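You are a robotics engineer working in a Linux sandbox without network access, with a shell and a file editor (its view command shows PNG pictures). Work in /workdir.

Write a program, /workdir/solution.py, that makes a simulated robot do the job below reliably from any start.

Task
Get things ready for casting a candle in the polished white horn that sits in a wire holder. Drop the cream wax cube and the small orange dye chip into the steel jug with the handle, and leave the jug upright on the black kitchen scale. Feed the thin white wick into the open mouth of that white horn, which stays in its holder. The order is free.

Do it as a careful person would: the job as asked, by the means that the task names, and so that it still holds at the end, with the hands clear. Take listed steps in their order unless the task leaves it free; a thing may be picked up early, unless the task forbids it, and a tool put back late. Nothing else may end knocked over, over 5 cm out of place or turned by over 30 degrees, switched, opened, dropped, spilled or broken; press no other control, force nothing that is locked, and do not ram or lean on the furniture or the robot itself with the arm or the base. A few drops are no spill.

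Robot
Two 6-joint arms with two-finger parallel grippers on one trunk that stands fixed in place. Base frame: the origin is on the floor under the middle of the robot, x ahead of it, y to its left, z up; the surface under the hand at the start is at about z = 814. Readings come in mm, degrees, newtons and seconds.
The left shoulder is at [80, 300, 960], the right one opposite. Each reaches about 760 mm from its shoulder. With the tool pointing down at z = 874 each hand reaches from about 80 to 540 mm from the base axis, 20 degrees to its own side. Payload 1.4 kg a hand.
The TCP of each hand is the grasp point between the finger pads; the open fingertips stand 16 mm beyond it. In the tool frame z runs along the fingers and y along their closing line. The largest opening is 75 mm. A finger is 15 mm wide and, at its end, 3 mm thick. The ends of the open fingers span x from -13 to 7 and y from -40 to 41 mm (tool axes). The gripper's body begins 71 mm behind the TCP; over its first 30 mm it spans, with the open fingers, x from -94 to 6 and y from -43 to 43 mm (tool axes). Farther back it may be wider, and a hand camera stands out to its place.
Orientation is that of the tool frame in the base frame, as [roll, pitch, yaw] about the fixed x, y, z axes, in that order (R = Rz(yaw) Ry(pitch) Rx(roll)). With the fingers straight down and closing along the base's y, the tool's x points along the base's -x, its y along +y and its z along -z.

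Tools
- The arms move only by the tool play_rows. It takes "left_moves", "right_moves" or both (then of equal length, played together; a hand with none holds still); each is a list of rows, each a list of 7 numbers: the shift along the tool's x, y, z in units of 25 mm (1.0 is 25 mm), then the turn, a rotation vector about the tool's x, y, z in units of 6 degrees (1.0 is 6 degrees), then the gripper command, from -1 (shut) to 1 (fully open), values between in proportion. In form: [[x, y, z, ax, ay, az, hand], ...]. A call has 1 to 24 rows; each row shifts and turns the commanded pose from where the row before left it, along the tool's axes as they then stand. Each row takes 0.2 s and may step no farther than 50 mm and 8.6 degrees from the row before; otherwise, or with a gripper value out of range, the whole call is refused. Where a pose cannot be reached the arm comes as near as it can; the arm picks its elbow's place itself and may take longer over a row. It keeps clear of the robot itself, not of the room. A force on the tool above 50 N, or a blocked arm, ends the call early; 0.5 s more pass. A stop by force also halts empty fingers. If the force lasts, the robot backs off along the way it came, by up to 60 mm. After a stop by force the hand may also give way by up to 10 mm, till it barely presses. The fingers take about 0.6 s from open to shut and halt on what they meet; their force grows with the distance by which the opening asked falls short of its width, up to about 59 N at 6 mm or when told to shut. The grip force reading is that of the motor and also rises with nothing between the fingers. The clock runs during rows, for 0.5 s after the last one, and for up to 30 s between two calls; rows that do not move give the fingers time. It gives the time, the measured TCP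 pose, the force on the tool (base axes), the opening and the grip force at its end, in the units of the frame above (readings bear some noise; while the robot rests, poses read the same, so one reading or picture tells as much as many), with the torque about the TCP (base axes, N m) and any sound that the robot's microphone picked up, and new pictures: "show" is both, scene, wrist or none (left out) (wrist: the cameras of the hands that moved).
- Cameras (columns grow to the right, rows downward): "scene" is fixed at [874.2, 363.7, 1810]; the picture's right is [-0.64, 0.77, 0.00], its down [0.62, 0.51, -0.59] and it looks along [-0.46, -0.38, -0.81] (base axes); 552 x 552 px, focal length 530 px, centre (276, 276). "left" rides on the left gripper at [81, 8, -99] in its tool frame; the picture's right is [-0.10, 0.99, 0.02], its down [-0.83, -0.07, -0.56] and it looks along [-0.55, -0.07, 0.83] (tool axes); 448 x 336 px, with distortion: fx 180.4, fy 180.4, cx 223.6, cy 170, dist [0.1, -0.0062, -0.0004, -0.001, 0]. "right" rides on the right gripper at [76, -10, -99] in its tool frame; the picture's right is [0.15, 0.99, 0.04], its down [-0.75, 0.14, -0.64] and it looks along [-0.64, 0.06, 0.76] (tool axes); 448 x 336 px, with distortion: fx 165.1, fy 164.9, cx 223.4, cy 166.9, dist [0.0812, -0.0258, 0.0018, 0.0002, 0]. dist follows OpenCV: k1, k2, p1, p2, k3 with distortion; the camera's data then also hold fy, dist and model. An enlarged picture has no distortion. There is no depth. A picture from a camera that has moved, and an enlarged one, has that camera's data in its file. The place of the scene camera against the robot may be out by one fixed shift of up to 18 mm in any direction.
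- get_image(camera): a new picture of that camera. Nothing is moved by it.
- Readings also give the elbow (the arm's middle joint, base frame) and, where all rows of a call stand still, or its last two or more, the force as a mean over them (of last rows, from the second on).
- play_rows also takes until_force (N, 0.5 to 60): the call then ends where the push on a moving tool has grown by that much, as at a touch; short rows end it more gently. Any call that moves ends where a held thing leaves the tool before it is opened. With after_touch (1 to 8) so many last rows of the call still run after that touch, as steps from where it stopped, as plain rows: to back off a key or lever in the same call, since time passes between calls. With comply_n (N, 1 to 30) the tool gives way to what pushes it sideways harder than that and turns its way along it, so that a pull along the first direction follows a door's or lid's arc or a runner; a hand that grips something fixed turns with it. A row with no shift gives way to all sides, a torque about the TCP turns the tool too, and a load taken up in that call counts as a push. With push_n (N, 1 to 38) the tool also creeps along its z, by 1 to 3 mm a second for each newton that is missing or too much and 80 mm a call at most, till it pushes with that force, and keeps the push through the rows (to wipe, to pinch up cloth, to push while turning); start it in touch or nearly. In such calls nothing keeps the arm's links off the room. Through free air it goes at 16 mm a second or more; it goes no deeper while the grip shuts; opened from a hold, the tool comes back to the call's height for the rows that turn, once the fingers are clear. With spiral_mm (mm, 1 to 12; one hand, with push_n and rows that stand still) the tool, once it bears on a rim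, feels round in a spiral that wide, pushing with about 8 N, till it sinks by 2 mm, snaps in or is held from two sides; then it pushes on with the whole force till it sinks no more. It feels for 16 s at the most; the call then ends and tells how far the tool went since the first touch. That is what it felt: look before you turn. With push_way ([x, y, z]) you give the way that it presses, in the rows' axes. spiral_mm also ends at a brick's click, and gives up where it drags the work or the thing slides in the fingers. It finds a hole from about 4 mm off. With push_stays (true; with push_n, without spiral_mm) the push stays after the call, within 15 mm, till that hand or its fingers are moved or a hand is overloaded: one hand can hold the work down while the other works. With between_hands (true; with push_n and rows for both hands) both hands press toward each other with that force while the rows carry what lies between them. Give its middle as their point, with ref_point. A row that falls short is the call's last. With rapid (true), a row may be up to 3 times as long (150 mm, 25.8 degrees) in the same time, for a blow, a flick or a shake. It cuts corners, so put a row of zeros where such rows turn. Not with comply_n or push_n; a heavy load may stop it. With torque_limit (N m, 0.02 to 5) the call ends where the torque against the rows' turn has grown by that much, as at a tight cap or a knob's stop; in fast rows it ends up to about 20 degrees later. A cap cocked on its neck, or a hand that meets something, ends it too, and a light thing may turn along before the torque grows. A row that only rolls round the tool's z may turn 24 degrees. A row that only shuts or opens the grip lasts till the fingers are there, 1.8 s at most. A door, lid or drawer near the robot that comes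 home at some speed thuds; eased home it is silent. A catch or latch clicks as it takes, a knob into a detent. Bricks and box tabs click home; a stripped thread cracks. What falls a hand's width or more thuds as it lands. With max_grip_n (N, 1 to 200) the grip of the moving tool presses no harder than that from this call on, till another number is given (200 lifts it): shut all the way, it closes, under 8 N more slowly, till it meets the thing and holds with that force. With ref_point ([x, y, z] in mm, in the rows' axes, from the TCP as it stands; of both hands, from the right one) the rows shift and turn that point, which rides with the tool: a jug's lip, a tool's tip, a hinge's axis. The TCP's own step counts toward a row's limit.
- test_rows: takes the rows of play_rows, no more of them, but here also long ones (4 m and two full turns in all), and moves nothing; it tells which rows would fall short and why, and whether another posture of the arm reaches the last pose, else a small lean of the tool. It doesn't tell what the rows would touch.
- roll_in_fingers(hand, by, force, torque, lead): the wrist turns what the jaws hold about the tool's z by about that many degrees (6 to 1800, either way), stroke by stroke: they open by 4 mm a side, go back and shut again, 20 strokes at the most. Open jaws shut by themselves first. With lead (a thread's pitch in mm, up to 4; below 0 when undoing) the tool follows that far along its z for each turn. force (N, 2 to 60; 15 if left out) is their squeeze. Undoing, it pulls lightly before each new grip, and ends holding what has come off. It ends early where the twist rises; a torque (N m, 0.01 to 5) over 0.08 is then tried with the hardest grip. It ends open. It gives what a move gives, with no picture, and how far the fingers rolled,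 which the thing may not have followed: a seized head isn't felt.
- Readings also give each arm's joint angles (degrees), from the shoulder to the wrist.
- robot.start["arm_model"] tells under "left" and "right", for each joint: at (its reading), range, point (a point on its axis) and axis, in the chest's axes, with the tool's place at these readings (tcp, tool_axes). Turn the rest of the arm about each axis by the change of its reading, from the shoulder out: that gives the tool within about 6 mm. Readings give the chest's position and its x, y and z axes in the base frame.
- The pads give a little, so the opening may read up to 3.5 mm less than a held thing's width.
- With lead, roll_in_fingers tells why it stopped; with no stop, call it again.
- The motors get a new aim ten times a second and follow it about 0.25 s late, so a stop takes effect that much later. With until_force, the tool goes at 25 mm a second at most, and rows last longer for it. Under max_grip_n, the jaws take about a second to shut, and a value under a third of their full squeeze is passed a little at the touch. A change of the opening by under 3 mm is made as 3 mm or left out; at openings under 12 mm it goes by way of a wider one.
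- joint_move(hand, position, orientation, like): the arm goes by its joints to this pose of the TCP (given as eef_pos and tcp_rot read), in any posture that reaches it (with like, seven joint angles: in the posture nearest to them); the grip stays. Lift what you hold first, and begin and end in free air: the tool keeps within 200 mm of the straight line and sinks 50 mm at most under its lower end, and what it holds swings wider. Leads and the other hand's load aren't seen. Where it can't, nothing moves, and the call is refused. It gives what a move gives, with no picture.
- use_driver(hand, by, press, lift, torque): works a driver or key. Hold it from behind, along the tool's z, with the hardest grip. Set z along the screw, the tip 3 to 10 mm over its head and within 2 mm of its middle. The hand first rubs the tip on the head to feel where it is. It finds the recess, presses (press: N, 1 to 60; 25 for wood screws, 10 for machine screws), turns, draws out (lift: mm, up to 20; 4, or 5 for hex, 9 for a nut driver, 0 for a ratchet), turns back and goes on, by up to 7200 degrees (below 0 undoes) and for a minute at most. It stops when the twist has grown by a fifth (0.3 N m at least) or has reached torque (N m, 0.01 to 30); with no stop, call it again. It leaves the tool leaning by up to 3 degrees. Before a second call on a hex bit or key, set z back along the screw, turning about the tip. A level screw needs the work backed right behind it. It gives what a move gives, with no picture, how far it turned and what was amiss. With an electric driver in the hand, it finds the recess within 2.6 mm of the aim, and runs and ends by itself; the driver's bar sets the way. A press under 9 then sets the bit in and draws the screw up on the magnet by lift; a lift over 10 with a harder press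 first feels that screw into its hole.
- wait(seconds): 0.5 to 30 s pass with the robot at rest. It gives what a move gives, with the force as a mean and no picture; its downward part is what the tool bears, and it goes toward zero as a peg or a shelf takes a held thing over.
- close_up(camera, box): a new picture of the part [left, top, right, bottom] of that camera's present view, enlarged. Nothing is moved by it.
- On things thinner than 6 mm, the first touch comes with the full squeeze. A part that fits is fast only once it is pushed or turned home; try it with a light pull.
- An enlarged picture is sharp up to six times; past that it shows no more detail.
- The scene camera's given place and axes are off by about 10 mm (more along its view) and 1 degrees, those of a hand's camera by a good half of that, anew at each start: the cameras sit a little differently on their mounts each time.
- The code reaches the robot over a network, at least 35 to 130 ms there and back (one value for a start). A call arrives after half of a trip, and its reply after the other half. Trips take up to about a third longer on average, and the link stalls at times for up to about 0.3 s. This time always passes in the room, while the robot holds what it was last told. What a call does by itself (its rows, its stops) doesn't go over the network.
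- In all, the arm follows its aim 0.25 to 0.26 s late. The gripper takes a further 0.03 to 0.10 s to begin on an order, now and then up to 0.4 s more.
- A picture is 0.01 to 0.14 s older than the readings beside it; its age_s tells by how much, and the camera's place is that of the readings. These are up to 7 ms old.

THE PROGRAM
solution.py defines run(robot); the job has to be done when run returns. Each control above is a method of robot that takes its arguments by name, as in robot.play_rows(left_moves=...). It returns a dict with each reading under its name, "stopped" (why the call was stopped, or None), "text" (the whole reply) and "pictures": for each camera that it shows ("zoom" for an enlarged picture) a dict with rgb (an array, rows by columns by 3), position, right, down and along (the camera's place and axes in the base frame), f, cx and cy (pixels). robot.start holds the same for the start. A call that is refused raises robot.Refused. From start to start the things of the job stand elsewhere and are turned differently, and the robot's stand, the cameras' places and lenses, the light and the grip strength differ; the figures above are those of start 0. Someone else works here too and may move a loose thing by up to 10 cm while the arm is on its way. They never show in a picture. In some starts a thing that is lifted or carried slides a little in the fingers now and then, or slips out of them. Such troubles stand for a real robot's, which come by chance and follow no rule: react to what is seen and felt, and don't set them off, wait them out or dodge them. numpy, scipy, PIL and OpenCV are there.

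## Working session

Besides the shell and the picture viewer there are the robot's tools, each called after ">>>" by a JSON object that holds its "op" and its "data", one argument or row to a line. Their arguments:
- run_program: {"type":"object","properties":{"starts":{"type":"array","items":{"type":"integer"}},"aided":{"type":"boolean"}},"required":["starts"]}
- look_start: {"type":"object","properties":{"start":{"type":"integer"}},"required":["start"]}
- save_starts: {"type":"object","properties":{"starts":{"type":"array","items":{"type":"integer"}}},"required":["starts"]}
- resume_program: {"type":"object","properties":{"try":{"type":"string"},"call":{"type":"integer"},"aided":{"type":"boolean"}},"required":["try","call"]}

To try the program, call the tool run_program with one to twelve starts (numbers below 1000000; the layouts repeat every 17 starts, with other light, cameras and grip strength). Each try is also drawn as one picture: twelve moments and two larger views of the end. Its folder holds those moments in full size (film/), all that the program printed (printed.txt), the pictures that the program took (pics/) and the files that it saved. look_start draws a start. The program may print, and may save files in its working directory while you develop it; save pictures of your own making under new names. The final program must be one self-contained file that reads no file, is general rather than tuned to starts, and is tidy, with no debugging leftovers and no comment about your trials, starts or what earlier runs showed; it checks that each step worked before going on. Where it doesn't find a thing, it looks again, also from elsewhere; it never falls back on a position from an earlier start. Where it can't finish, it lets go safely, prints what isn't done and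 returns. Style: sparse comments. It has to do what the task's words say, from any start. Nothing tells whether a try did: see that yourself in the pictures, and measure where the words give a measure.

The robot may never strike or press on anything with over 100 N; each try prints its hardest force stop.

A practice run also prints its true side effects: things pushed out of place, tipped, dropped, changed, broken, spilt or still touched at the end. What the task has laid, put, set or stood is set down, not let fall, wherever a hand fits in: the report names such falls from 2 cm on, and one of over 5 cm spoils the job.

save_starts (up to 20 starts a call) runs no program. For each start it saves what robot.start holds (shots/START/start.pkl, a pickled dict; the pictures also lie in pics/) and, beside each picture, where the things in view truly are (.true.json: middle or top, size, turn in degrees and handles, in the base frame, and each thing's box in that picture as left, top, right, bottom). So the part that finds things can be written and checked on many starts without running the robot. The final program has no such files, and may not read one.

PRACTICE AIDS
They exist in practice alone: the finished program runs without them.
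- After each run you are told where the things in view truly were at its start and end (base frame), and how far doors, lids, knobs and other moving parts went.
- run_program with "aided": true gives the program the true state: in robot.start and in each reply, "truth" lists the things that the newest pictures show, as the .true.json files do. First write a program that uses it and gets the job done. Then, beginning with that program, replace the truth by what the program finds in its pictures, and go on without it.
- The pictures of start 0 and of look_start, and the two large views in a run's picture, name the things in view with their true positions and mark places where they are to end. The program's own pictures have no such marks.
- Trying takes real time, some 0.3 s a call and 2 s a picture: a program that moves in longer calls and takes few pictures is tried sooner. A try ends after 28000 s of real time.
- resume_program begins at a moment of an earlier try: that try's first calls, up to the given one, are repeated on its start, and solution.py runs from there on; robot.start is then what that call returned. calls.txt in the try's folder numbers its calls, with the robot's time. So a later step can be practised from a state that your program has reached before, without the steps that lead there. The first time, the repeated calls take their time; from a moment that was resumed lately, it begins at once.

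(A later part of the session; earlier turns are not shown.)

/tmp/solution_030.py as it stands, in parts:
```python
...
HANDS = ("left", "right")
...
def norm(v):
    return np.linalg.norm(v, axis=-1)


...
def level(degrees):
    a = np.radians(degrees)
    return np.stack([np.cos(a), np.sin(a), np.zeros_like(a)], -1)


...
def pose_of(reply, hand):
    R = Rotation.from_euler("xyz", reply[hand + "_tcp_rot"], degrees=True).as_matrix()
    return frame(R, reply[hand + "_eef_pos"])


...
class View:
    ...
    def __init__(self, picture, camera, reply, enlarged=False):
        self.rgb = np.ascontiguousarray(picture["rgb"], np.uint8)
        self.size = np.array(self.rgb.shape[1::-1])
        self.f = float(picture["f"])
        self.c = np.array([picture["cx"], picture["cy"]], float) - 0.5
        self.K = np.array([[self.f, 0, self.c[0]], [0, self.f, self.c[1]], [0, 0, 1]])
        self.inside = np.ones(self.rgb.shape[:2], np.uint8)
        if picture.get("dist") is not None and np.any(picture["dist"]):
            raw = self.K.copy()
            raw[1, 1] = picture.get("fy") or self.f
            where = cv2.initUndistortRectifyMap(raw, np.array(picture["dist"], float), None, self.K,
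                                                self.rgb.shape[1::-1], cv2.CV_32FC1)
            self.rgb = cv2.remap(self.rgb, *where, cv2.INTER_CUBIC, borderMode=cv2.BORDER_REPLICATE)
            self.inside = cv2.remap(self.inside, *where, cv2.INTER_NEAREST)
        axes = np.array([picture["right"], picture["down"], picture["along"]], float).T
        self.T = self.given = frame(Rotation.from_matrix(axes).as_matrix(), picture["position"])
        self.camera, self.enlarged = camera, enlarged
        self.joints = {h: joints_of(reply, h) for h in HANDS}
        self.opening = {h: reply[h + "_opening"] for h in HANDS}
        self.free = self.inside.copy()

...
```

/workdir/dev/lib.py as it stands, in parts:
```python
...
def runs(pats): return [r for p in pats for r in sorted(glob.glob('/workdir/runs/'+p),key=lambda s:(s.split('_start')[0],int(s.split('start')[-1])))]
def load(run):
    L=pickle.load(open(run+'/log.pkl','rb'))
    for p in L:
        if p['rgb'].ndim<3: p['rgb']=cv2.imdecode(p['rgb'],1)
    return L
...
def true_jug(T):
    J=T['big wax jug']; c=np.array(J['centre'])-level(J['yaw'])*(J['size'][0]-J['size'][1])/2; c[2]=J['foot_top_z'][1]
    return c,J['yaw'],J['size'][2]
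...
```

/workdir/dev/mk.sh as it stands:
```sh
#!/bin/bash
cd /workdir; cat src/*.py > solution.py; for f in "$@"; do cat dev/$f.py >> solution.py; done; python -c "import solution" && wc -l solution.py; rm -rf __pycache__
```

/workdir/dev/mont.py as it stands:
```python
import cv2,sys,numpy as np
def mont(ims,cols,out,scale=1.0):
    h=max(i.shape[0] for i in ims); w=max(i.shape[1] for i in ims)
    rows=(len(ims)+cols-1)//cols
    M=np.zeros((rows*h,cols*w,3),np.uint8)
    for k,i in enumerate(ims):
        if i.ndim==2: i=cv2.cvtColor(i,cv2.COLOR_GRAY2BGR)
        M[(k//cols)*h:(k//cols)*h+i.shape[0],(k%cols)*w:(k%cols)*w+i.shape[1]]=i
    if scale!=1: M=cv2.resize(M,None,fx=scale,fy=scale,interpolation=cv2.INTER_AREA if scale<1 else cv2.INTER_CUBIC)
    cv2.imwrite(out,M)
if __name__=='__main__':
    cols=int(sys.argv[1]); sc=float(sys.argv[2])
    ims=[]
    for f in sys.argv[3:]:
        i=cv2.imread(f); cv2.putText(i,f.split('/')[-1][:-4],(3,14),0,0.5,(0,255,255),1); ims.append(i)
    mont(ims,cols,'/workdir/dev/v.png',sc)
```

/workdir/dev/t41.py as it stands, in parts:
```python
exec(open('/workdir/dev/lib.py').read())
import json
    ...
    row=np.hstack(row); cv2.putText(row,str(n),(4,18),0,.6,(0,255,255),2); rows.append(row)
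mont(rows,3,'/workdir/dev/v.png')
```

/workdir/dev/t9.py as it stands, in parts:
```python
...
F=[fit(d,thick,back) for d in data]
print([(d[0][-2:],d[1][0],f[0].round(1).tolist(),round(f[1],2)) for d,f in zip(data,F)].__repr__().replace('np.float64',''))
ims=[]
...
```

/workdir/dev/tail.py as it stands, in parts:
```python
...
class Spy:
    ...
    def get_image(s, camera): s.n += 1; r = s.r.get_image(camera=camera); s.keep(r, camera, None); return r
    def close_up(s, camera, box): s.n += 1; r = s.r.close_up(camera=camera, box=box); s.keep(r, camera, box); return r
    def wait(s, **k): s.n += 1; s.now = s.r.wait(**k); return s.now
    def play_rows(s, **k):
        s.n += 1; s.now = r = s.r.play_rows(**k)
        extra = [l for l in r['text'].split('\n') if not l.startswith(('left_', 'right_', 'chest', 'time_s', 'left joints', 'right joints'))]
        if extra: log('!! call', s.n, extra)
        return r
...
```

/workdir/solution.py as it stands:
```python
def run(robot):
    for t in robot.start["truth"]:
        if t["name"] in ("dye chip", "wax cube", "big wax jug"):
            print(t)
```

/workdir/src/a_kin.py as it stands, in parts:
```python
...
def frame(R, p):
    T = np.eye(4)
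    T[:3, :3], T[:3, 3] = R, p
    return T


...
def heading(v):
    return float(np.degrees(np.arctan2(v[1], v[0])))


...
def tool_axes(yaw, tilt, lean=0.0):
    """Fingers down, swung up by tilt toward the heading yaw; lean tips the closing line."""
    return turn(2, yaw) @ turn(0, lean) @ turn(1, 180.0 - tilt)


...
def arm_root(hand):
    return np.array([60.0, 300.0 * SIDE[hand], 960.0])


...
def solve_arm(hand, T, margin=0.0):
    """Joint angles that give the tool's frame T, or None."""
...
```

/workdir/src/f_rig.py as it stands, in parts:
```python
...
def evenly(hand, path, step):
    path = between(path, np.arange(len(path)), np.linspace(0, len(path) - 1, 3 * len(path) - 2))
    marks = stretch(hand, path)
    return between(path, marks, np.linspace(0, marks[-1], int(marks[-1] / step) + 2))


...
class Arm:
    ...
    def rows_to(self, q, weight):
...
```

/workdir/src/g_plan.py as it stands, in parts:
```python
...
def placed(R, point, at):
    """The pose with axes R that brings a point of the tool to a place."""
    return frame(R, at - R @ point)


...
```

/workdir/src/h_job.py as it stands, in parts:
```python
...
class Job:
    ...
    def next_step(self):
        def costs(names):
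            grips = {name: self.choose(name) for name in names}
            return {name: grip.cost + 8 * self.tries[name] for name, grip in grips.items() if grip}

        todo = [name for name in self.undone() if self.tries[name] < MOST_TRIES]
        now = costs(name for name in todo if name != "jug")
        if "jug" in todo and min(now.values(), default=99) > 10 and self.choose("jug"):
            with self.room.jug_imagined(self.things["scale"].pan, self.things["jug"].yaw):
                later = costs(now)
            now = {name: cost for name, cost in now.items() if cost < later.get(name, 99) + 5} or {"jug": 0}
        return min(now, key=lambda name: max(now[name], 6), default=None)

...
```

>>> {"op": "resume_program", "data": {
  "try": "031_start3412",
  "call": 188,
  "aided": true
}}

```text
start 3412: the program ran to its end; ended at 256 s after 0 calls; force stops 0; side effects: none; picture: runs/036_start3412/film.png
truly, at the start (base frame, mm): wax cube middle [396.0, 38.0, 820.0], turned 107.0 degrees; big wax jug middle [524.0, 146.0, 870.0], turned 99.0 degrees; dye chip middle [586.0, -41.0, 812.0], turned -60.0 degrees; kitchen scale pan top [514.0, -200.0, 825.0], turned -90.0 degrees; tabbed wick middle [619.0, -94.0, 859.0], turned -82.0 degrees; polished horn middle [796.0, -5.0, 945.0], turned -9.0 degrees; kitchen scale tare button middle [415.0, -253.0, 826.0], slid to -0.0 (shut 0.0, open 2.0); funnel middle [471.0, -430.0, 867.0], turned -109.0 degrees; kitchen scale middle [496.0, -200.0, 816.0], turned -90.0 degrees; slotted wick bar middle [611.0, -323.0, 810.0], turned 78.0 degrees; cow horn middle [354.0, -589.0, 825.0], turned -108.0 degrees; dye tray middle [638.0, 231.0, 811.0], turned -73.0 degrees; slotted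 wick bar middle [631.0, -170.0, 810.0], turned -91.0 degrees; lighter button middle [680.0, -254.0, 830.0], slid to -0.0 (shut 0.0, open 6.0); lighter safety slide middle [686.0, -228.0, 829.0], slid to -0.0 (shut 0.0, open 6.0); long lighter middle [677.0, -268.0, 817.0], turned -103.0 degrees
truly, at the end (base frame, mm): big wax jug middle [530.0, -185.0, 887.0], turned 43.0 degrees; kitchen scale pan top [514.0, -200.0, 825.0], turned -90.0 degrees; polished horn middle [796.0, -4.0, 945.0], turned -9.0 degrees; funnel middle [471.0, -430.0, 867.0], turned -109.0 degrees; kitchen scale tare button middle [415.0, -253.0, 826.0], slid to -0.0 (shut 0.0, open 2.0); kitchen scale middle [496.0, -200.0, 816.0], turned -90.0 degrees; slotted wick bar middle [611.0, -323.0, 810.0], turned 78.0 degrees; dye tray middle [638.0, 231.0, 811.0], turned -73.0 degrees; lighter button middle [680.0, -254.0, 830.0], slid to -0.0 (shut 0.0, open 6.0); slotted wick bar middle [631.0, -170.0, 810.0], turned -91.0 degrees; lighter safety slide middle [686.0, -228.0, 829.0], slid to -0.0 (shut 0.0, open 6.0)
truly, parts that move: kitchen scale tare button slides from 0 (shut) to 2 (open) mm: -0 at the start, -0 to -0 on the way, -0 at the end; lighter button slides from 0 (shut) to 6 (open) mm: -0 at the start, -0 to -0 on the way, -0 at the end; lighter safety slide slides from 0 (shut) to 6 (open) mm: -0 at the start, -0 to -0 on the way, -0 at the end
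{'name': 'big wax jug', 'centre': [530.0, -185.0, 887.0], 'size': [142.0, 98.0, 125.0], 'yaw': 43.0, 'tilt': 0, 'foot_top_z': [825.0, 950.0], 'handles': [[581.0, -137.0, 904.0]]}
```

>>> {"op": "resume_program", "data": {
  "try": "031_start3412",
  "call": 118,
  "aided": true
}}

```text
start 3412: the program ran to its end; ended at 161 s after 0 calls; force stops 0; side effects: none; picture: runs/037_start3412/film.png
truly, at the start (base frame, mm): wax cube middle [396.0, 38.0, 820.0], turned 107.0 degrees; big wax jug middle [524.0, 146.0, 870.0], turned 99.0 degrees; dye chip middle [586.0, -41.0, 812.0], turned -60.0 degrees; kitchen scale pan top [514.0, -200.0, 825.0], turned -90.0 degrees; tabbed wick middle [619.0, -94.0, 859.0], turned -82.0 degrees; polished horn middle [796.0, -5.0, 945.0], turned -9.0 degrees; kitchen scale tare button middle [415.0, -253.0, 826.0], slid to -0.0 (shut 0.0, open 2.0); funnel middle [471.0, -430.0, 867.0], turned -109.0 degrees; kitchen scale middle [496.0, -200.0, 816.0], turned -90.0 degrees; slotted wick bar middle [611.0, -323.0, 810.0], turned 78.0 degrees; cow horn middle [354.0, -589.0, 825.0], turned -108.0 degrees; dye tray middle [638.0, 231.0, 811.0], turned -73.0 degrees; slotted wick bar middle [631.0, -170.0, 810.0], turned -91.0 degrees; lighter button middle [680.0, -254.0, 830.0], slid to -0.0 (shut 0.0, open 6.0); lighter safety slide middle [686.0, -228.0, 829.0], slid to -0.0 (shut 0.0, open 6.0); long lighter middle [677.0, -268.0, 817.0], turned -103.0 degrees
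truly, at the end (base frame, mm): wax cube middle [547.0, 117.0, 824.0], turned 160.0 degrees; big wax jug middle [524.0, 146.0, 870.0], turned 99.0 degrees; dye chip middle [497.0, 141.0, 817.0], turned 139.0 degrees; kitchen scale pan top [514.0, -200.0, 825.0], turned -90.0 degrees; tabbed wick middle [704.0, 12.0, 991.0], turned -66.0 degrees; polished horn middle [796.0, -4.0, 945.0], turned -9.0 degrees; funnel middle [471.0, -430.0, 867.0], turned -109.0 degrees; kitchen scale tare button middle [415.0, -253.0, 826.0], slid to -0.0 (shut 0.0, open 2.0); cow horn middle [354.0, -589.0, 825.0], turned -108.0 degrees; kitchen scale middle [496.0, -200.0, 816.0], turned -90.0 degrees; slotted wick bar middle [611.0, -323.0, 810.0], turned 78.0 degrees; dye tray middle [638.0, 231.0, 811.0], turned -73.0 degrees; lighter button middle [680.0, -254.0, 830.0], slid to -0.0 (shut 0.0, open 6.0)
truly, parts that move: kitchen scale tare button slides from 0 (shut) to 2 (open) mm: -0 at the start, -0 to -0 on the way, -0 at the end; lighter button slides from 0 (shut) to 6 (open) mm: -0 at the start, -0 to -0 on the way, -0 at the end; lighter safety slide slides from 0 (shut) to 6 (open) mm: -0 at the start, -0 to -0 on the way, -0 at the end
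{'name': 'wax cube', 'centre': [547.0, 117.0, 824.0], 'size': [28.0, 28.0, 25.0], 'yaw': 160.0, 'tilt': 0, 'foot_top_z': [812.0, 837.0]}
{'name': 'big wax jug', 'centre': [524.0, 146.0, 870.0], 'size': [142.0, 98.0, 125.0], 'yaw': 99.0, 'tilt': 0, 'foot_top_z': [808.0, 933.0], 'handles': [[514.0, 214.0, 887.0]]}
{'name': 'dye chip', 'centre': [497.0, 141.0, 817.0], 'size': [14.0, 14.0, 9.0], 'yaw': 139.0, 'tilt': 180, 'foot_top_z': [812.0, 822.0]}
```

>>> {"op": "resume_program", "data": {
  "try": "031_start3409",
  "call": 196,
  "aided": true
}}

```text
start 3409: the program ran to its end; ended at 238 s after 0 calls; force stops 0; side effects: none; picture: runs/038_start3409/film.png
truly, at the start (base frame, mm): wax cube middle [529.0, -270.0, 798.0], turned -150.0 degrees; big wax jug middle [653.0, -99.0, 847.0], turned 60.0 degrees; dye chip middle [534.0, -218.0, 791.0], turned 137.0 degrees; kitchen scale pan top [452.0, -434.0, 803.0], turned -112.0 degrees; tabbed wick middle [607.0, -405.0, 836.0], turned -130.0 degrees; polished horn middle [793.0, -470.0, 920.0], turned -22.0 degrees; kitchen scale middle [437.0, -428.0, 795.0], turned -112.0 degrees; kitchen scale tare button middle [344.0, -445.0, 804.0], slid to -0.0 (shut 0.0, open 2.0); slotted wick bar middle [581.0, -472.0, 789.0], turned -127.0 degrees; oil bottle cap middle [682.0, -315.0, 919.0], turned -168.0 degrees; linseed oil bottle middle [682.0, -315.0, 855.0], turned -168.0 degrees; slotted wick bar middle [507.0, -561.0, 789.0], turned -132.0 degrees; lighter safety slide middle [585.0, -528.0, 807.0], slid to -0.0 (shut 0.0, open 6.0); long lighter middle [559.0, -559.0, 796.0], turned -130.0 degrees; lighter button middle [568.0, -548.0, 809.0], slid to -0.0 (shut 0.0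, open 6.0); candle snuffer middle [626.0, -582.0, 803.0], turned -137.0 degrees
truly, at the end (base frame, mm): wax cube middle [469.0, -437.0, 819.0], turned -123.0 degrees; big wax jug middle [474.0, -425.0, 864.0], turned 14.0 degrees; kitchen scale pan top [452.0, -434.0, 803.0], turned -112.0 degrees; polished horn middle [793.0, -470.0, 920.0], turned -22.0 degrees; kitchen scale middle [437.0, -428.0, 795.0], turned -112.0 degrees; oil bottle cap middle [682.0, -315.0, 919.0], turned -168.0 degrees; slotted wick bar middle [581.0, -472.0, 789.0], turned -127.0 degrees; slotted wick bar middle [507.0, -561.0, 789.0], turned -132.0 degrees; lighter button middle [568.0, -548.0, 809.0], slid to -0.0 (shut 0.0, open 6.0); lighter safety slide middle [585.0, -528.0, 807.0], slid to -0.0 (shut 0.0, open 6.0); linseed oil bottle middle [682.0, -315.0, 855.0], turned -168.0 degrees; long lighter middle [559.0, -559.0, 796.0], turned -130.0 degrees; cow horn middle [125.0, -646.0, 804.0], turned -143.0 degrees
truly, parts that move: kitchen scale tare button slides from 0 (shut) to 2 (open) mm: -0 at the start, -0 to -0 on the way, -0 at the end; lighter safety slide slides from 0 (shut) to 6 (open) mm: -0 at the start, -0 to -0 on the way, -0 at the end; lighter button slides from 0 (shut) to 6 (open) mm: -0 at the start, -0 to -0 on the way, -0 at the end
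{'name': 'big wax jug', 'centre': [474.0, -425.0, 864.0], 'size': [138.0, 95.0, 122.0], 'yaw': 14.0, 'tilt': 0, 'foot_top_z': [803.0, 925.0], 'handles': [[539.0, -409.0, 880.0]]}
```

```bash
cd /workdir && dev/mk.sh && cmp solution.py /tmp/solution_030.py && cat > dev/t42.py <<'E'
exec(open('/workdir/dev/lib.py').read())
ims=[]
for run in runs(['0*']):
    if not os.path.exists(run+'/log.pkl'): continue
    try: L=pickle.load(open(run+'/log.pkl','rb'))
    except Exception: continue
    best={}
    for p in L:
        T=p.get('truth')
        if not isinstance(T,dict) or not p['box'] or 'big wax jug' not in T or 'kitchen scale' not in T or 'dye chip' not in T: continue
        S=T['kitchen scale']; c,_,_=true_jug(T)
        if norm((c-S['centre'])[:2])>45 or abs(T['big wax jug']['foot_top_z'][0]-S['foot_top_z'][1])>1.5: continue
        if min(norm(np.array(p['now'][h+'_eef_pos'])-c) for h in HANDS)<50: continue
        ins=[norm((c-T[k]['centre'])[:2]) for k in ('wax cube','dye chip')]
        key=tuple(i<48 for i in ins)
        if p['cam']!='scene': continue
        R=np.array([p['right'],p['down'],p['along']]); e=np.array(p['position'])
        u,v=np.meshgrid(np.linspace(-70,70,150),np.linspace(-35,-125,100))
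        P=np.r_[S['centre'][:2],S['foot_top_z'][1]]+u[...,None]*level(S['yaw'])+v[...,None]*level(S['yaw']+90)
        l=(P-e)@R.T; uv=l[...,:2]/l[...,2:]*p['f']+[p['cx'],p['cy']]
        if uv[50,75].min()<30 or uv[50,75].max()>520: continue
        im=p['rgb'] if p['rgb'].ndim==3 else cv2.imdecode(p['rgb'],1)
        im=cv2.remap(np.ascontiguousarray(im[...,::-1]),np.float32(uv),None,cv2.INTER_CUBIC)
        im=np.vstack([np.zeros((30,150,3),np.uint8),im])
        cv2.putText(im,run.split('/')[-1],(2,12),0,.4,(0,255,255),1); cv2.putText(im,f"cu{ins[0]:.0f} ch{ins[1]:.0f} t{T['dye chip']['tilt']}",(2,26),0,.42,(0,255,255) if all(key) else (0,0,255),1)
        best[key]=im
    ims+=list(best.values())
print(len(ims)); mont(ims,10,'/workdir/dev/v.png')
E
python dev/t42.py
```

```text
1981 solution.py
69
```

View /workdir/dev/v.png

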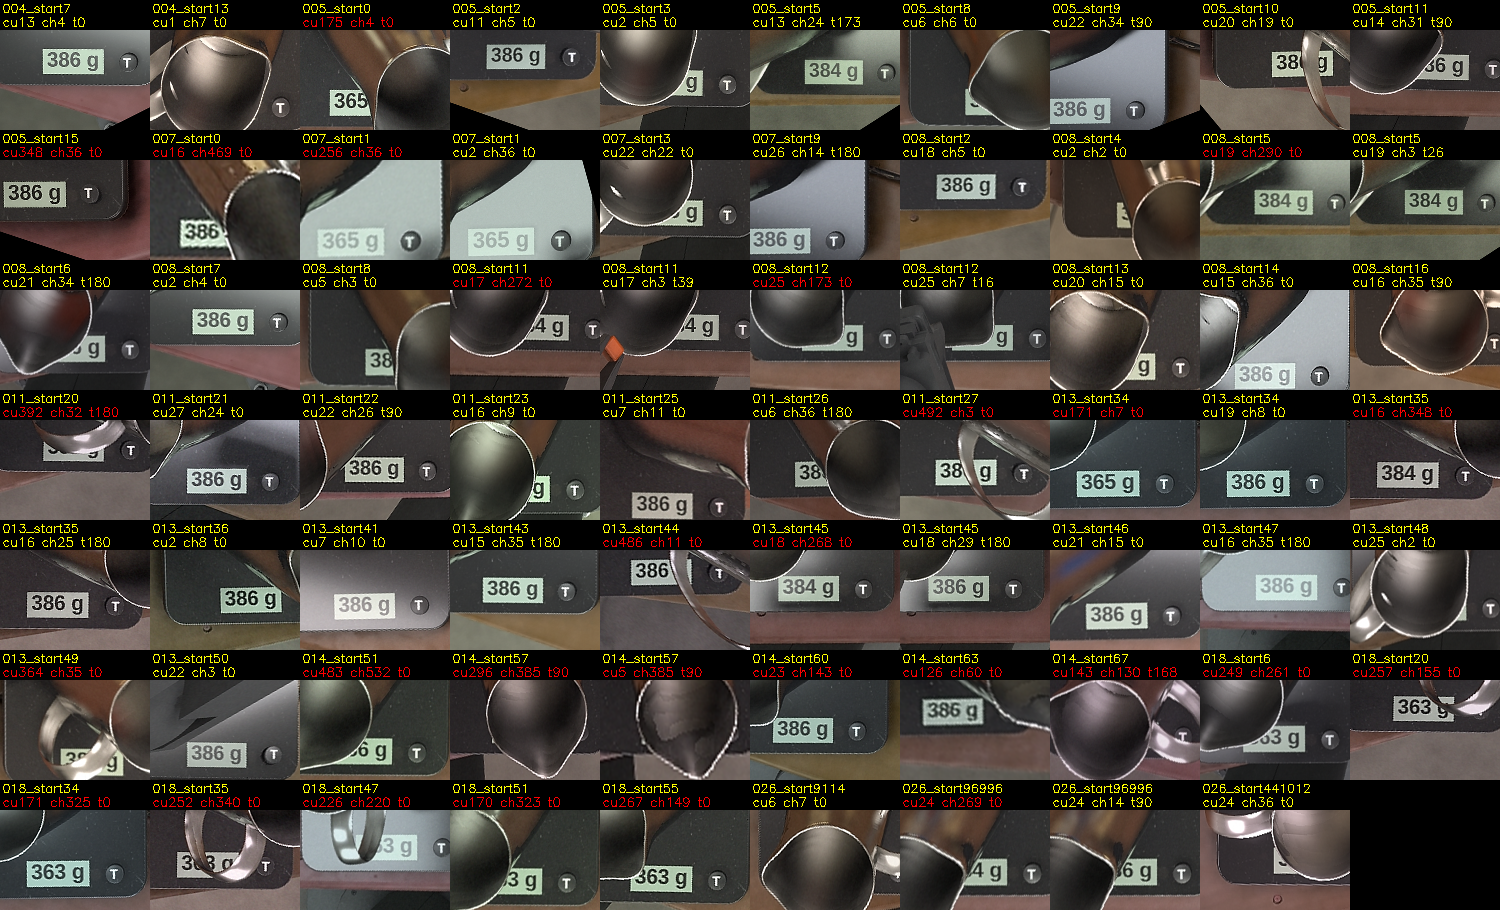

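```bash
cd /workdir; cat > /tmp/a.py <<'E'
exec(open('/workdir/dev/lib.py').read())
L=pickle.load(open('/workdir/runs/005_start5/log.pkl','rb')); last=None
for p in L:
    T=p['truth']; s=(T['dye chip']['centre'],T['dye chip']['tilt'],T['dye chip']['foot_top_z'],T['wax cube']['centre'],list(true_jug(T)[0].round()),T['big wax jug']['tilt'])
    if s!=last: print(p['now']['time_s'],p['tag'],*s)
    last=s
E
python /tmp/a.py | sed 's/np.float64//g'; cat > solution.py <<'E'
def run(robot):
    for k in range(3):
        for c, W, H in (("scene", 552, 552), ("left", 448, 336), ("right", 448, 336)):
            for x in (0, 1, 2):
                for y in (0, 1, 2) if c == "scene" else (0, 1):
                    r = robot.close_up(camera=c, box=[x * W // 4, y * H // 4, (x + 2) * W // 4, (y + 2) * H // 4])
                    for t in r.get("truth") or []:
                        if t["name"] == "dye chip":
                            print(k, c, x, y, t["centre"], t["yaw"], t["tilt"], t["foot_top_z"])
        robot.wait(seconds=1)
E
```

```text
0.0 start [443.0, 209.0, 782.0] 0 [778.0, 787.0] [407.0, 34.0, 790.0] [(376.0), (278.0), (899.0)] 0
59.0 wax cube_held [443.0, 209.0, 782.0] 0 [778.0, 787.0] [412.0, 35.0, 894.0] [(376.0), (278.0), (899.0)] 0
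63.3 overjug [443.0, 209.0, 782.0] 0 [778.0, 787.0] [388.0, 280.0, 966.0] [(376.0), (278.0), (899.0)] 0
63.3 overjug [443.0, 209.0, 782.0] 0 [778.0, 787.0] [387.0, 280.0, 967.0] [(376.0), (278.0), (899.0)] 0
70.5 dropped [443.0, 209.0, 782.0] 0 [778.0, 787.0] [391.0, 277.0, 794.0] [(376.0), (278.0), (899.0)] 0
87.1 dye chip_held [441.0, 215.0, 887.0] 2 [883.0, 892.0] [391.0, 277.0, 794.0] [(376.0), (278.0), (899.0)] 0
91.0 overjug [374.0, 279.0, 958.0] 9 [952.0, 964.0] [391.0, 277.0, 794.0] [(376.0), (278.0), (899.0)] 0
97.5 dropped [353.0, 281.0, 787.0] 180 [782.0, 791.0] [391.0, 277.0, 794.0] [(376.0), (278.0), (899.0)] 0
107.7 jug_shut [354.0, 275.0, 791.0] 174 [786.0, 796.0] [392.0, 272.0, 799.0] [(378.0), (278.0), (913.0)] 6
109.6 jug_lift [331.0, 273.0, 799.0] 172 [793.0, 805.0] [370.0, 270.0, 804.0] [(359.0), (277.0), (923.0)] 8
111.7 jug_lift [333.0, 274.0, 832.0] 172 [827.0, 838.0] [371.0, 270.0, 838.0] [(361.0), (277.0), (957.0)] 8
118.6 jug_carried [456.0, -42.0, 835.0] 174 [829.0, 840.0] [484.0, -68.0, 840.0] [(479.0), (-58.0), (957.0)] 6
128.7 jug_left [453.0, -39.0, 810.0] 173 [804.0, 815.0] [479.0, -65.0, 811.0] [(470.0), (-56.0), (916.0)] 0
```

>>> {"op": "resume_program", "data": {
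  "try": "031_start3412",
  "call": 188,
  "aided": true
}}

```text
start 3412: the program ran to its end; ended at 270 s after 66 calls; force stops 0; side effects: none; picture: runs/039_start3412/film.png
truly, at the start (base frame, mm): wax cube middle [396.0, 38.0, 820.0], turned 107.0 degrees; big wax jug middle [524.0, 146.0, 870.0], turned 99.0 degrees; dye chip middle [586.0, -41.0, 812.0], turned -60.0 degrees; kitchen scale pan top [514.0, -200.0, 825.0], turned -90.0 degrees; tabbed wick middle [619.0, -94.0, 859.0], turned -82.0 degrees; polished horn middle [796.0, -5.0, 945.0], turned -9.0 degrees; kitchen scale tare button middle [415.0, -253.0, 826.0], slid to -0.0 (shut 0.0, open 2.0); funnel middle [471.0, -430.0, 867.0], turned -109.0 degrees; kitchen scale middle [496.0, -200.0, 816.0], turned -90.0 degrees; slotted wick bar middle [611.0, -323.0, 810.0], turned 78.0 degrees; cow horn middle [354.0, -589.0, 825.0], turned -108.0 degrees; dye tray middle [638.0, 231.0, 811.0], turned -73.0 degrees; slotted wick bar middle [631.0, -170.0, 810.0], turned -91.0 degrees; lighter button middle [680.0, -254.0, 830.0], slid to -0.0 (shut 0.0, open 6.0); lighter safety slide middle [686.0, -228.0, 829.0], slid to -0.0 (shut 0.0, open 6.0); long lighter middle [677.0, -268.0, 817.0], turned -103.0 degrees
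truly, at the end (base frame, mm): big wax jug middle [530.0, -185.0, 887.0], turned 43.0 degrees; kitchen scale pan top [514.0, -200.0, 825.0], turned -90.0 degrees; polished horn middle [796.0, -4.0, 945.0], turned -9.0 degrees; funnel middle [471.0, -430.0, 867.0], turned -109.0 degrees; kitchen scale tare button middle [415.0, -253.0, 826.0], slid to -0.0 (shut 0.0, open 2.0); cow horn middle [354.0, -589.0, 825.0], turned -108.0 degrees; kitchen scale middle [496.0, -200.0, 816.0], turned -90.0 degrees; slotted wick bar middle [611.0, -323.0, 810.0], turned 78.0 degrees; dye tray middle [638.0, 231.0, 811.0], turned -73.0 degrees; lighter button middle [680.0, -254.0, 830.0], slid to -0.0 (shut 0.0, open 6.0); slotted wick bar middle [631.0, -170.0, 810.0], turned -91.0 degrees; lighter safety slide middle [686.0, -228.0, 829.0], slid to -0.0 (shut 0.0, open 6.0)
truly, parts that move: kitchen scale tare button slides from 0 (shut) to 2 (open) mm: -0 at the start, -0 to -0 on the way, -0 at the end; lighter button slides from 0 (shut) to 6 (open) mm: -0 at the start, -0 to -0 on the way, -0 at the end; lighter safety slide slides from 0 (shut) to 6 (open) mm: -0 at the start, -0 to -0 on the way, -0 at the end
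```

```bash
cd /workdir && cat src/[a-g]*.py > solution.py && cat >> solution.py <<'E'

def run(robot):
    def show(tag, r):
        for t in r.get("truth") or []:
            if t["name"] == "dye chip":
                print(tag, t["centre"], t["yaw"], t["tilt"], t["foot_top_z"])
    now = robot.start
    T = frame(Rotation.from_euler("xyz", now["right_tcp_rot"], degrees=True).as_matrix(), np.array(now["right_eef_pos"]))
    arm = Arm("right", solve_arm("right", T, -5))
    jug = np.array([514.0, -200.0, 950.0])
    yaw = heading(jug - arm_root("right"))
    for tilt, back in ((8, 30), (4, 15), (4, 0)):
        R = tool_axes(yaw, tilt)
        G = placed(R, np.array([76, -10, -99.0]), jug - back * level(yaw) + 135 * UP)
        q = solve_arm("right", G, -1)
        print(tilt, q)
        if q is None: continue
        rows = [row for p in evenly("right", [arm.goal, q], 15.0) for row in arm.rows_to(p, 0)]
        show("move", robot.play_rows(right_moves=rows, show="wrist"))
        show("zoom", robot.close_up(camera="right", box=[130, 0, 318, 140]))
E
```

```text
(no output)
```

>>> {"op": "resume_program", "data": {
  "try": "031_start3412",
  "call": 188,
  "aided": true
}}

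```text
start 3412: the program ran to its end; ended at 256 s after 0 calls; force stops 0; side effects: none; picture: runs/040_start3412/film.png
truly, at the start (base frame, mm): wax cube middle [396.0, 38.0, 820.0], turned 107.0 degrees; big wax jug middle [524.0, 146.0, 870.0], turned 99.0 degrees; dye chip middle [586.0, -41.0, 812.0], turned -60.0 degrees; kitchen scale pan top [514.0, -200.0, 825.0], turned -90.0 degrees; tabbed wick middle [619.0, -94.0, 859.0], turned -82.0 degrees; polished horn middle [796.0, -5.0, 945.0], turned -9.0 degrees; kitchen scale tare button middle [415.0, -253.0, 826.0], slid to -0.0 (shut 0.0, open 2.0); funnel middle [471.0, -430.0, 867.0], turned -109.0 degrees; kitchen scale middle [496.0, -200.0, 816.0], turned -90.0 degrees; slotted wick bar middle [611.0, -323.0, 810.0], turned 78.0 degrees; cow horn middle [354.0, -589.0, 825.0], turned -108.0 degrees; dye tray middle [638.0, 231.0, 811.0], turned -73.0 degrees; slotted wick bar middle [631.0, -170.0, 810.0], turned -91.0 degrees; lighter button middle [680.0, -254.0, 830.0], slid to -0.0 (shut 0.0, open 6.0); lighter safety slide middle [686.0, -228.0, 829.0], slid to -0.0 (shut 0.0, open 6.0); long lighter middle [677.0, -268.0, 817.0], turned -103.0 degrees
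truly, at the end (base frame, mm): big wax jug middle [530.0, -185.0, 887.0], turned 43.0 degrees; kitchen scale pan top [514.0, -200.0, 825.0], turned -90.0 degrees; polished horn middle [796.0, -4.0, 945.0], turned -9.0 degrees; funnel middle [471.0, -430.0, 867.0], turned -109.0 degrees; kitchen scale tare button middle [415.0, -253.0, 826.0], slid to -0.0 (shut 0.0, open 2.0); cow horn middle [354.0, -589.0, 825.0], turned -108.0 degrees; kitchen scale middle [496.0, -200.0, 816.0], turned -90.0 degrees; slotted wick bar middle [611.0, -323.0, 810.0], turned 78.0 degrees; dye tray middle [638.0, 231.0, 811.0], turned -73.0 degrees; lighter button middle [680.0, -254.0, 830.0], slid to -0.0 (shut 0.0, open 6.0); slotted wick bar middle [631.0, -170.0, 810.0], turned -91.0 degrees; lighter safety slide middle [686.0, -228.0, 829.0], slid to -0.0 (shut 0.0, open 6.0)
truly, parts that move: kitchen scale tare button slides from 0 (shut) to 2 (open) mm: -0 at the start, -0 to -0 on the way, -0 at the end; lighter button slides from 0 (shut) to 6 (open) mm: -0 at the start, -0 to -0 on the way, -0 at the end; lighter safety slide slides from 0 (shut) to 6 (open) mm: -0 at the start, -0 to -0 on the way, -0 at the end
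8 None
4 None
4 None
```

```bash
cd /workdir && cat src/[a-g]*.py > solution.py && cat >> solution.py <<'E'

def run(robot):
    def show(tag, r):
        T = {t["name"]: t for t in r.get("truth") or []}
        t = T.get("dye chip")
        if t: print(tag, t["centre"], t["yaw"], t["tilt"], t["foot_top_z"], T.get("big wax jug", {}).get("foot_top_z"))
    now = robot.start
    jug = np.array([514.0, -200.0, 950.0])
    for hand in ("right", "left"):
        T = frame(Rotation.from_euler("xyz", now[hand + "_tcp_rot"], degrees=True).as_matrix(), np.array(now[hand + "_eef_pos"]))
        home = solve_arm(hand, T, -5)
        arm = Arm(hand, home)
        yaw = heading(jug - arm_root(hand))
        for tilt, back, off in ((20, 90, 0), (20, 40, 0), (15, 0, 0), (15, -40, 0), (35, 0, 0), (25, 0, 30), (25, 0, -30), (25, 60, -30), (25, 60, 30), (None, 0, 0)):
            q = home if tilt is None else solve_arm(hand, frame(tool_axes(yaw + off, tilt), jug - back * level(yaw + off) + 55 * UP), -1)
            if q is None: continue
            rows = [row for p in evenly(hand, [arm.goal, q], 30.0) for row in arm.rows_to(p, 0)]
            for i in range(0, len(rows), 24): r = robot.play_rows(**{hand + "_moves": rows[i:i + 24]}, show="wrist")
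            show((hand, tilt, back, off), r)
E
```

```text
(no output)
```

>>> {"op": "resume_program", "data": {
  "try": "031_start3412",
  "call": 188,
  "aided": true
}}

```text
start 3412: the program ran to its end; ended at 275 s after 9 calls; force stops 0; side effects: none; picture: runs/041_start3412/film.png
truly, at the start (base frame, mm): wax cube middle [396.0, 38.0, 820.0], turned 107.0 degrees; big wax jug middle [524.0, 146.0, 870.0], turned 99.0 degrees; dye chip middle [586.0, -41.0, 812.0], turned -60.0 degrees; kitchen scale pan top [514.0, -200.0, 825.0], turned -90.0 degrees; tabbed wick middle [619.0, -94.0, 859.0], turned -82.0 degrees; polished horn middle [796.0, -5.0, 945.0], turned -9.0 degrees; kitchen scale tare button middle [415.0, -253.0, 826.0], slid to -0.0 (shut 0.0, open 2.0); funnel middle [471.0, -430.0, 867.0], turned -109.0 degrees; kitchen scale middle [496.0, -200.0, 816.0], turned -90.0 degrees; slotted wick bar middle [611.0, -323.0, 810.0], turned 78.0 degrees; cow horn middle [354.0, -589.0, 825.0], turned -108.0 degrees; dye tray middle [638.0, 231.0, 811.0], turned -73.0 degrees; slotted wick bar middle [631.0, -170.0, 810.0], turned -91.0 degrees; lighter button middle [680.0, -254.0, 830.0], slid to -0.0 (shut 0.0, open 6.0); lighter safety slide middle [686.0, -228.0, 829.0], slid to -0.0 (shut 0.0, open 6.0); long lighter middle [677.0, -268.0, 817.0], turned -103.0 degrees
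truly, at the end (base frame, mm): big wax jug middle [530.0, -185.0, 887.0], turned 43.0 degrees; kitchen scale pan top [514.0, -200.0, 825.0], turned -90.0 degrees; polished horn middle [796.0, -4.0, 945.0], turned -9.0 degrees; funnel middle [471.0, -430.0, 867.0], turned -109.0 degrees; kitchen scale tare button middle [415.0, -253.0, 826.0], slid to -0.0 (shut 0.0, open 2.0); cow horn middle [354.0, -589.0, 825.0], turned -108.0 degrees; kitchen scale middle [496.0, -200.0, 816.0], turned -90.0 degrees; slotted wick bar middle [611.0, -323.0, 810.0], turned 78.0 degrees; dye tray middle [638.0, 231.0, 811.0], turned -73.0 degrees; lighter button middle [680.0, -254.0, 830.0], slid to -0.0 (shut 0.0, open 6.0); slotted wick bar middle [631.0, -170.0, 810.0], turned -91.0 degrees; lighter safety slide middle [686.0, -228.0, 829.0], slid to -0.0 (shut 0.0, open 6.0)
truly, parts that move: kitchen scale tare button slides from 0 (shut) to 2 (open) mm: -0 at the start, -0 to -0 on the way, -0 at the end; lighter button slides from 0 (shut) to 6 (open) mm: -0 at the start, -0 to -0 on the way, -0 at the end; lighter safety slide slides from 0 (shut) to 6 (open) mm: -0 at the start, -0 to -0 on the way, -0 at the end
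```

```bash
cd /workdir && cat > solution.py <<'E'
import numpy as np
def run(robot):
    P = np.array([514.0, -180.0, 845.0])
    for c, W, H in (("scene", 552, 552), ("left", 448, 336), ("right", 448, 336)):
        p = robot.get_image(camera=c)["pictures"][c]
        l = np.array([p["right"], p["down"], p["along"]]) @ (P - p["position"])
        xy = l[:2] / l[2]; uv = xy * p["f"] * (1 + (0 if c == "scene" else .08) * (xy @ xy)) + [p["cx"], p["cy"]]
        for s in (6, 4, 2.5):
            h = np.array([W, H]) / s / 2; m = np.clip(uv, h, [W, H] - h)
            r = robot.close_up(camera=c, box=[int(v) for v in (*(m - h), *(m + h))])
            print(c, s, [(t["name"], t["centre"], t["tilt"]) for t in r["truth"] if t["name"] in ("dye chip", "wax cube")])
E
```

```text
(no output)
```

>>> {"op": "resume_program", "data": {
  "try": "031_start3412",
  "call": 179,
  "aided": true
}}

```text
start 3412: the program ran to its end; ended at 243 s after 12 calls; force stops 0; side effects: none; picture: runs/042_start3412/film.png
truly, at the start (base frame, mm): wax cube middle [396.0, 38.0, 820.0], turned 107.0 degrees; big wax jug middle [524.0, 146.0, 870.0], turned 99.0 degrees; dye chip middle [586.0, -41.0, 812.0], turned -60.0 degrees; kitchen scale pan top [514.0, -200.0, 825.0], turned -90.0 degrees; tabbed wick middle [619.0, -94.0, 859.0], turned -82.0 degrees; polished horn middle [796.0, -5.0, 945.0], turned -9.0 degrees; kitchen scale tare button middle [415.0, -253.0, 826.0], slid to -0.0 (shut 0.0, open 2.0); funnel middle [471.0, -430.0, 867.0], turned -109.0 degrees; kitchen scale middle [496.0, -200.0, 816.0], turned -90.0 degrees; slotted wick bar middle [611.0, -323.0, 810.0], turned 78.0 degrees; cow horn middle [354.0, -589.0, 825.0], turned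 -108.0 degrees; dye tray middle [638.0, 231.0, 811.0], turned -73.0 degrees; slotted wick bar middle [631.0, -170.0, 810.0], turned -91.0 degrees; lighter button middle [680.0, -254.0, 830.0], slid to -0.0 (shut 0.0, open 6.0); lighter safety slide middle [686.0, -228.0, 829.0], slid to -0.0 (shut 0.0, open 6.0); long lighter middle [677.0, -268.0, 817.0], turned -103.0 degrees
truly, at the end (base frame, mm): big wax jug middle [530.0, -185.0, 887.0], turned 43.0 degrees; kitchen scale pan top [514.0, -200.0, 825.0], turned -90.0 degrees; polished horn middle [796.0, -4.0, 945.0], turned -9.0 degrees; kitchen scale middle [496.0, -200.0, 816.0], turned -90.0 degrees; kitchen scale tare button middle [415.0, -253.0, 826.0], slid to -0.0 (shut 0.0, open 2.0); slotted wick bar middle [631.0, -170.0, 810.0], turned -91.0 degrees; lighter safety slide middle [686.0, -228.0, 829.0], slid to -0.0 (shut 0.0, open 6.0); lighter button middle [680.0, -254.0, 830.0], slid to -0.0 (shut 0.0, open 6.0); long lighter middle [677.0, -268.0, 817.0], turned -103.0 degrees; slotted wick bar middle [611.0, -323.0, 810.0], turned 78.0 degrees; funnel middle [471.0, -430.0, 867.0], turned -109.0 degrees; candle snuffer middle [740.0, -255.0, 825.0], turned -105.0 degrees; horn candle middle [861.0, -272.0, 948.0], turned -90.0 degrees; oak horn stand middle [792.0, -4.0, 901.0], turned -10.0 degrees; walnut horn stand middle [862.0, -261.0, 901.0], turned -90.0 degrees; dye tray middle [638.0, 231.0, 811.0], turned -73.0 degrees
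truly, parts that move: kitchen scale tare button slides from 0 (shut) to 2 (open) mm: -0 at the start, -0 to -0 on the way, -0 at the end; lighter button slides from 0 (shut) to 6 (open) mm: -0 at the start, -0 to -0 on the way, -0 at the end; lighter safety slide slides from 0 (shut) to 6 (open) mm: -0 at the start, -0 to -0 on the way, -0 at the end
scene 6 []
scene 4 []
scene 2.5 []
left 6 []
left 4 []
left 2.5 []
right 6 []
right 4 []
right 2.5 []
```

```bash
cd /workdir; cat > /tmp/e.py <<'E'
import sys
sys.path.insert(0,'/workdir/dev'); from ed import *
ed('src/h_job.py','''        if "jug" in todo and min(now.values()''','''        if "jug" in todo and "dye chip" in now:
            now["dye chip"] += 16  # the light chip had better go in once the jug stands for good
        if "jug" in todo and min(now.values()''')
E
python /tmp/e.py && dev/mk.sh; cat dev/t38.py; cat dev/par.sh; ls runs/*/world.pkl runs/*/cal.pkl 2>/dev/null | tr '\n' ' '; sed -n 1,25p dev/t32.py
```

```text
1983 solution.py
# planner on random layouts: logged world, loose things re-scattered, a bottle or funnel added
exec(open('/workdir/dev/t32.py').read())
import copy
def scatter(seed):
    dice=np.random.default_rng(seed)
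    R=[r for r in runs(['021_*','013_*']) if int(r.split('start')[-1])%17!=9]
    run=R[dice.integers(len(R))]; P=world(run); room=P.room; th=room.things; z=room.top.z
    loose={n:th.pop(n) for n in ('jug','wax cube','dye chip')}
    o=np.r_[th['wick'].at[:2]-[578,-60],0]
    def gap(p,r):
        ring=p*[1,1,0]+np.vstack([r*level(np.arange(0.,360,20)),r/2*level(np.arange(0.,360,60)),[0,0,0]])+(z+8)*UP
        if 'jug' in th and norm((p-th['jug'].at)[:2])<50+r: return -1
        if 'jug' in th and norm((p-th['jug'].at-70*level(th['jug'].yaw))[:2])<22+r+15: return -1
        return min(room.distance(ring).min(),room.top.depth(ring).min())
    for n,lo,hi,r in (('jug',(340,100),(560,320),70),('wax cube',(305,-110),(570,200),20),('dye chip',(305,-110),(600,230),10)):
        t=loose[n]
        for k in range(999):
            p=np.r_[dice.uniform(lo,hi),t.at[2]]+o
            if gap(p,r)>10: break
        t.at,t.yaw=p,dice.uniform(-180,180); th[n]=t
        if n=='jug': t.axis=UP
    extra=None
    if dice.random()<0.6:
        r,h=((24,140),(45,115))[int(dice.random()<0.3)]
        for k in range(200):
            p=np.r_[dice.uniform((400,-40),(640,420)),z]+o
            if gap(p,r)>25:
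                g=room.grid; heights=np.where(norm(g.xy-p[:2])<r+4,h if r<30 else np.interp(norm(g.xy-p[:2]),[10,14,r+4],[h,65,10]),0)
                free=np.arange(0,300,g.step)[:,None,None]>=heights
                room.field=np.minimum(room.field,(depth_within(free)-depth_within(~free))*g.step); extra=(p[:2].round(),r); break
    return run,P,extra
def play(P):
    P.rig.goal=lambda h: P.cal.tool(h,P.rig.arms[h].goal)
    job=Job.__new__(Job); job.plan,job.room,job.things=P,P.room,P.room.things; job.done,job.tries=set(),Counter(); th=job.things; out=[]
    for k in range(8):
        n=job.next_step()
        if not n: break
        g=job.choose(n); out.append(f"{n[-4:]}:{g.hand[0]}{g.cost:.0f}/r{g.room:.0f}")
        if n!='jug': job.done.add(n); del th[n]; continue
        jug=th.pop('jug'); spot=g.spot
        hold=inverse(g.poses[0])@jug_frame(jug); q=P.rig.arms[g.hand].goal; P.rig.arms[g.hand].goal=g.path[0]
        w=P.carry(g.hand,g.poses[0],jug_frame(jug),spot); P.rig.arms[g.hand].goal=q; th['jug']=jug
        out[-1]+=f"t{np.degrees(np.arccos(-g.poses[0][2,2])):.0f}"
        if not w: out.append('NOCARRY'); break
        out[-1]+=f"^{(w.poses[0]@hold)[2,3]-P.room.top.z-JUG_HEIGHT:.0f}r{w.room:.0f}"
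        jug.at,jug.yaw=spot+JUG_HEIGHT*UP,heading((w.poses[-1]@hold)[:,0])
    return out,job.undone()
if __name__=='__main__' and 't38' in sys.argv[0]:
  for seed in eval(sys.argv[1]):
    run,P,extra=scatter(seed); where={n[-4:]:t.at[:2].round().astype(int).tolist() for n,t in P.room.things.items()}
    out,left=play(P)
    print(seed,'L',int(run.split('start')[-1])%17,' '.join(out),*(('FAIL',left,where,extra) if left else ()),flush=True)
#!/bin/bash
# usage: [R=008] par.sh script [args] : runs on the sets of one batch in two halves
R=${R:-008}
python "$@" "${R}_start*[02468]" > /tmp/a.txt 2>&1 &
python "$@" "${R}_start*[13579]" > /tmp/b.txt 2>&1
wait; cat /tmp/a.txt /tmp/b.txt
runs/011_start20/cal.pkl runs/011_start21/cal.pkl runs/011_start22/cal.pkl runs/011_start23/cal.pkl runs/011_start24/cal.pkl runs/011_start25/cal.pkl runs/011_start26/cal.pkl runs/011_start27/cal.pkl runs/013_start34/cal.pkl runs/013_start35/cal.pkl runs/013_start36/cal.pkl runs/013_start41/cal.pkl runs/013_start43/cal.pkl runs/013_start44/cal.pkl runs/013_start45/cal.pkl runs/013_start46/cal.pkl runs/013_start47/cal.pkl runs/013_start48/cal.pkl runs/013_start49/cal.pkl runs/013_start50/cal.pkl runs/014_start51/cal.pkl runs/014_start55/cal.pkl runs/014_start57/cal.pkl runs/014_start60/cal.pkl runs/014_start63/cal.pkl runs/014_start67/cal.pkl runs/018_start20/cal.pkl runs/018_start34/cal.pkl runs/018_start35/cal.pkl runs/018_start47/cal.pkl runs/018_start51/cal.pkl runs/018_start55/cal.pkl runs/018_start6/cal.pkl runs/021_start75/cal.pkl runs/021_start77/cal.pkl runs/021_start78/cal.pkl runs/021_start80/cal.pkl runs/021_start81/cal.pkl runs/021_start83/cal.pkl runs/021_start84/cal.pkl runs/021_start88/cal.pkl # jug grips planned on logged surveys
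exec(open('/workdir/dev/lib.py').read())
def world(run):
    cal,V,T=survey_of(run)
    if not os.path.exists(run+'/room2.pkl'):
        room=Room(); room.top=TableTop(V,cal.table)
        for n in ("jug","horn","scale",*SMALL):
            for v in V: room.hide_tall_things(v,n,None)
            t=best_of(candidates(n,V,room.top),0.8*LEAST_FIT[n])
            if t: room.things[n]=t
        room.chart(V); pickle.dump(room,open(run+'/room2.pkl','wb'))
    room=pickle.load(open(run+'/room2.pkl','rb'))
    rig=Thing(cal=cal,arms={h:Arm(h,perch(h,*PARKED)) for h in HANDS}); return Planner(rig,room)
def opt(o):
    if not o: return 'NONE'
    R = o.poses[0]; tilt = np.degrees(np.arccos(-R[2, 2])); yaw = heading(R[:3, 1]) - 90
    return f"{o.hand} t{tilt:.0f} off{wrap(yaw-heading(R[:3,3]-arm_root(o.hand))):.0f} room{o.room:.1f} cost{o.cost:.0f}"
if __name__=='__main__' and 't32' in sys.argv[0]:
  for run in runs(sys.argv[1:]):
    P=world(run); j=P.room.things['jug']; t=time.time(); g=P.jug_move()
    print(run[-11:],opt(g),g and g.spot,g and f"around {wrap(heading(g.poses[0][:3,3]-j.at)-j.yaw):.0f}",f'{time.time()-t:.1f}s')
```

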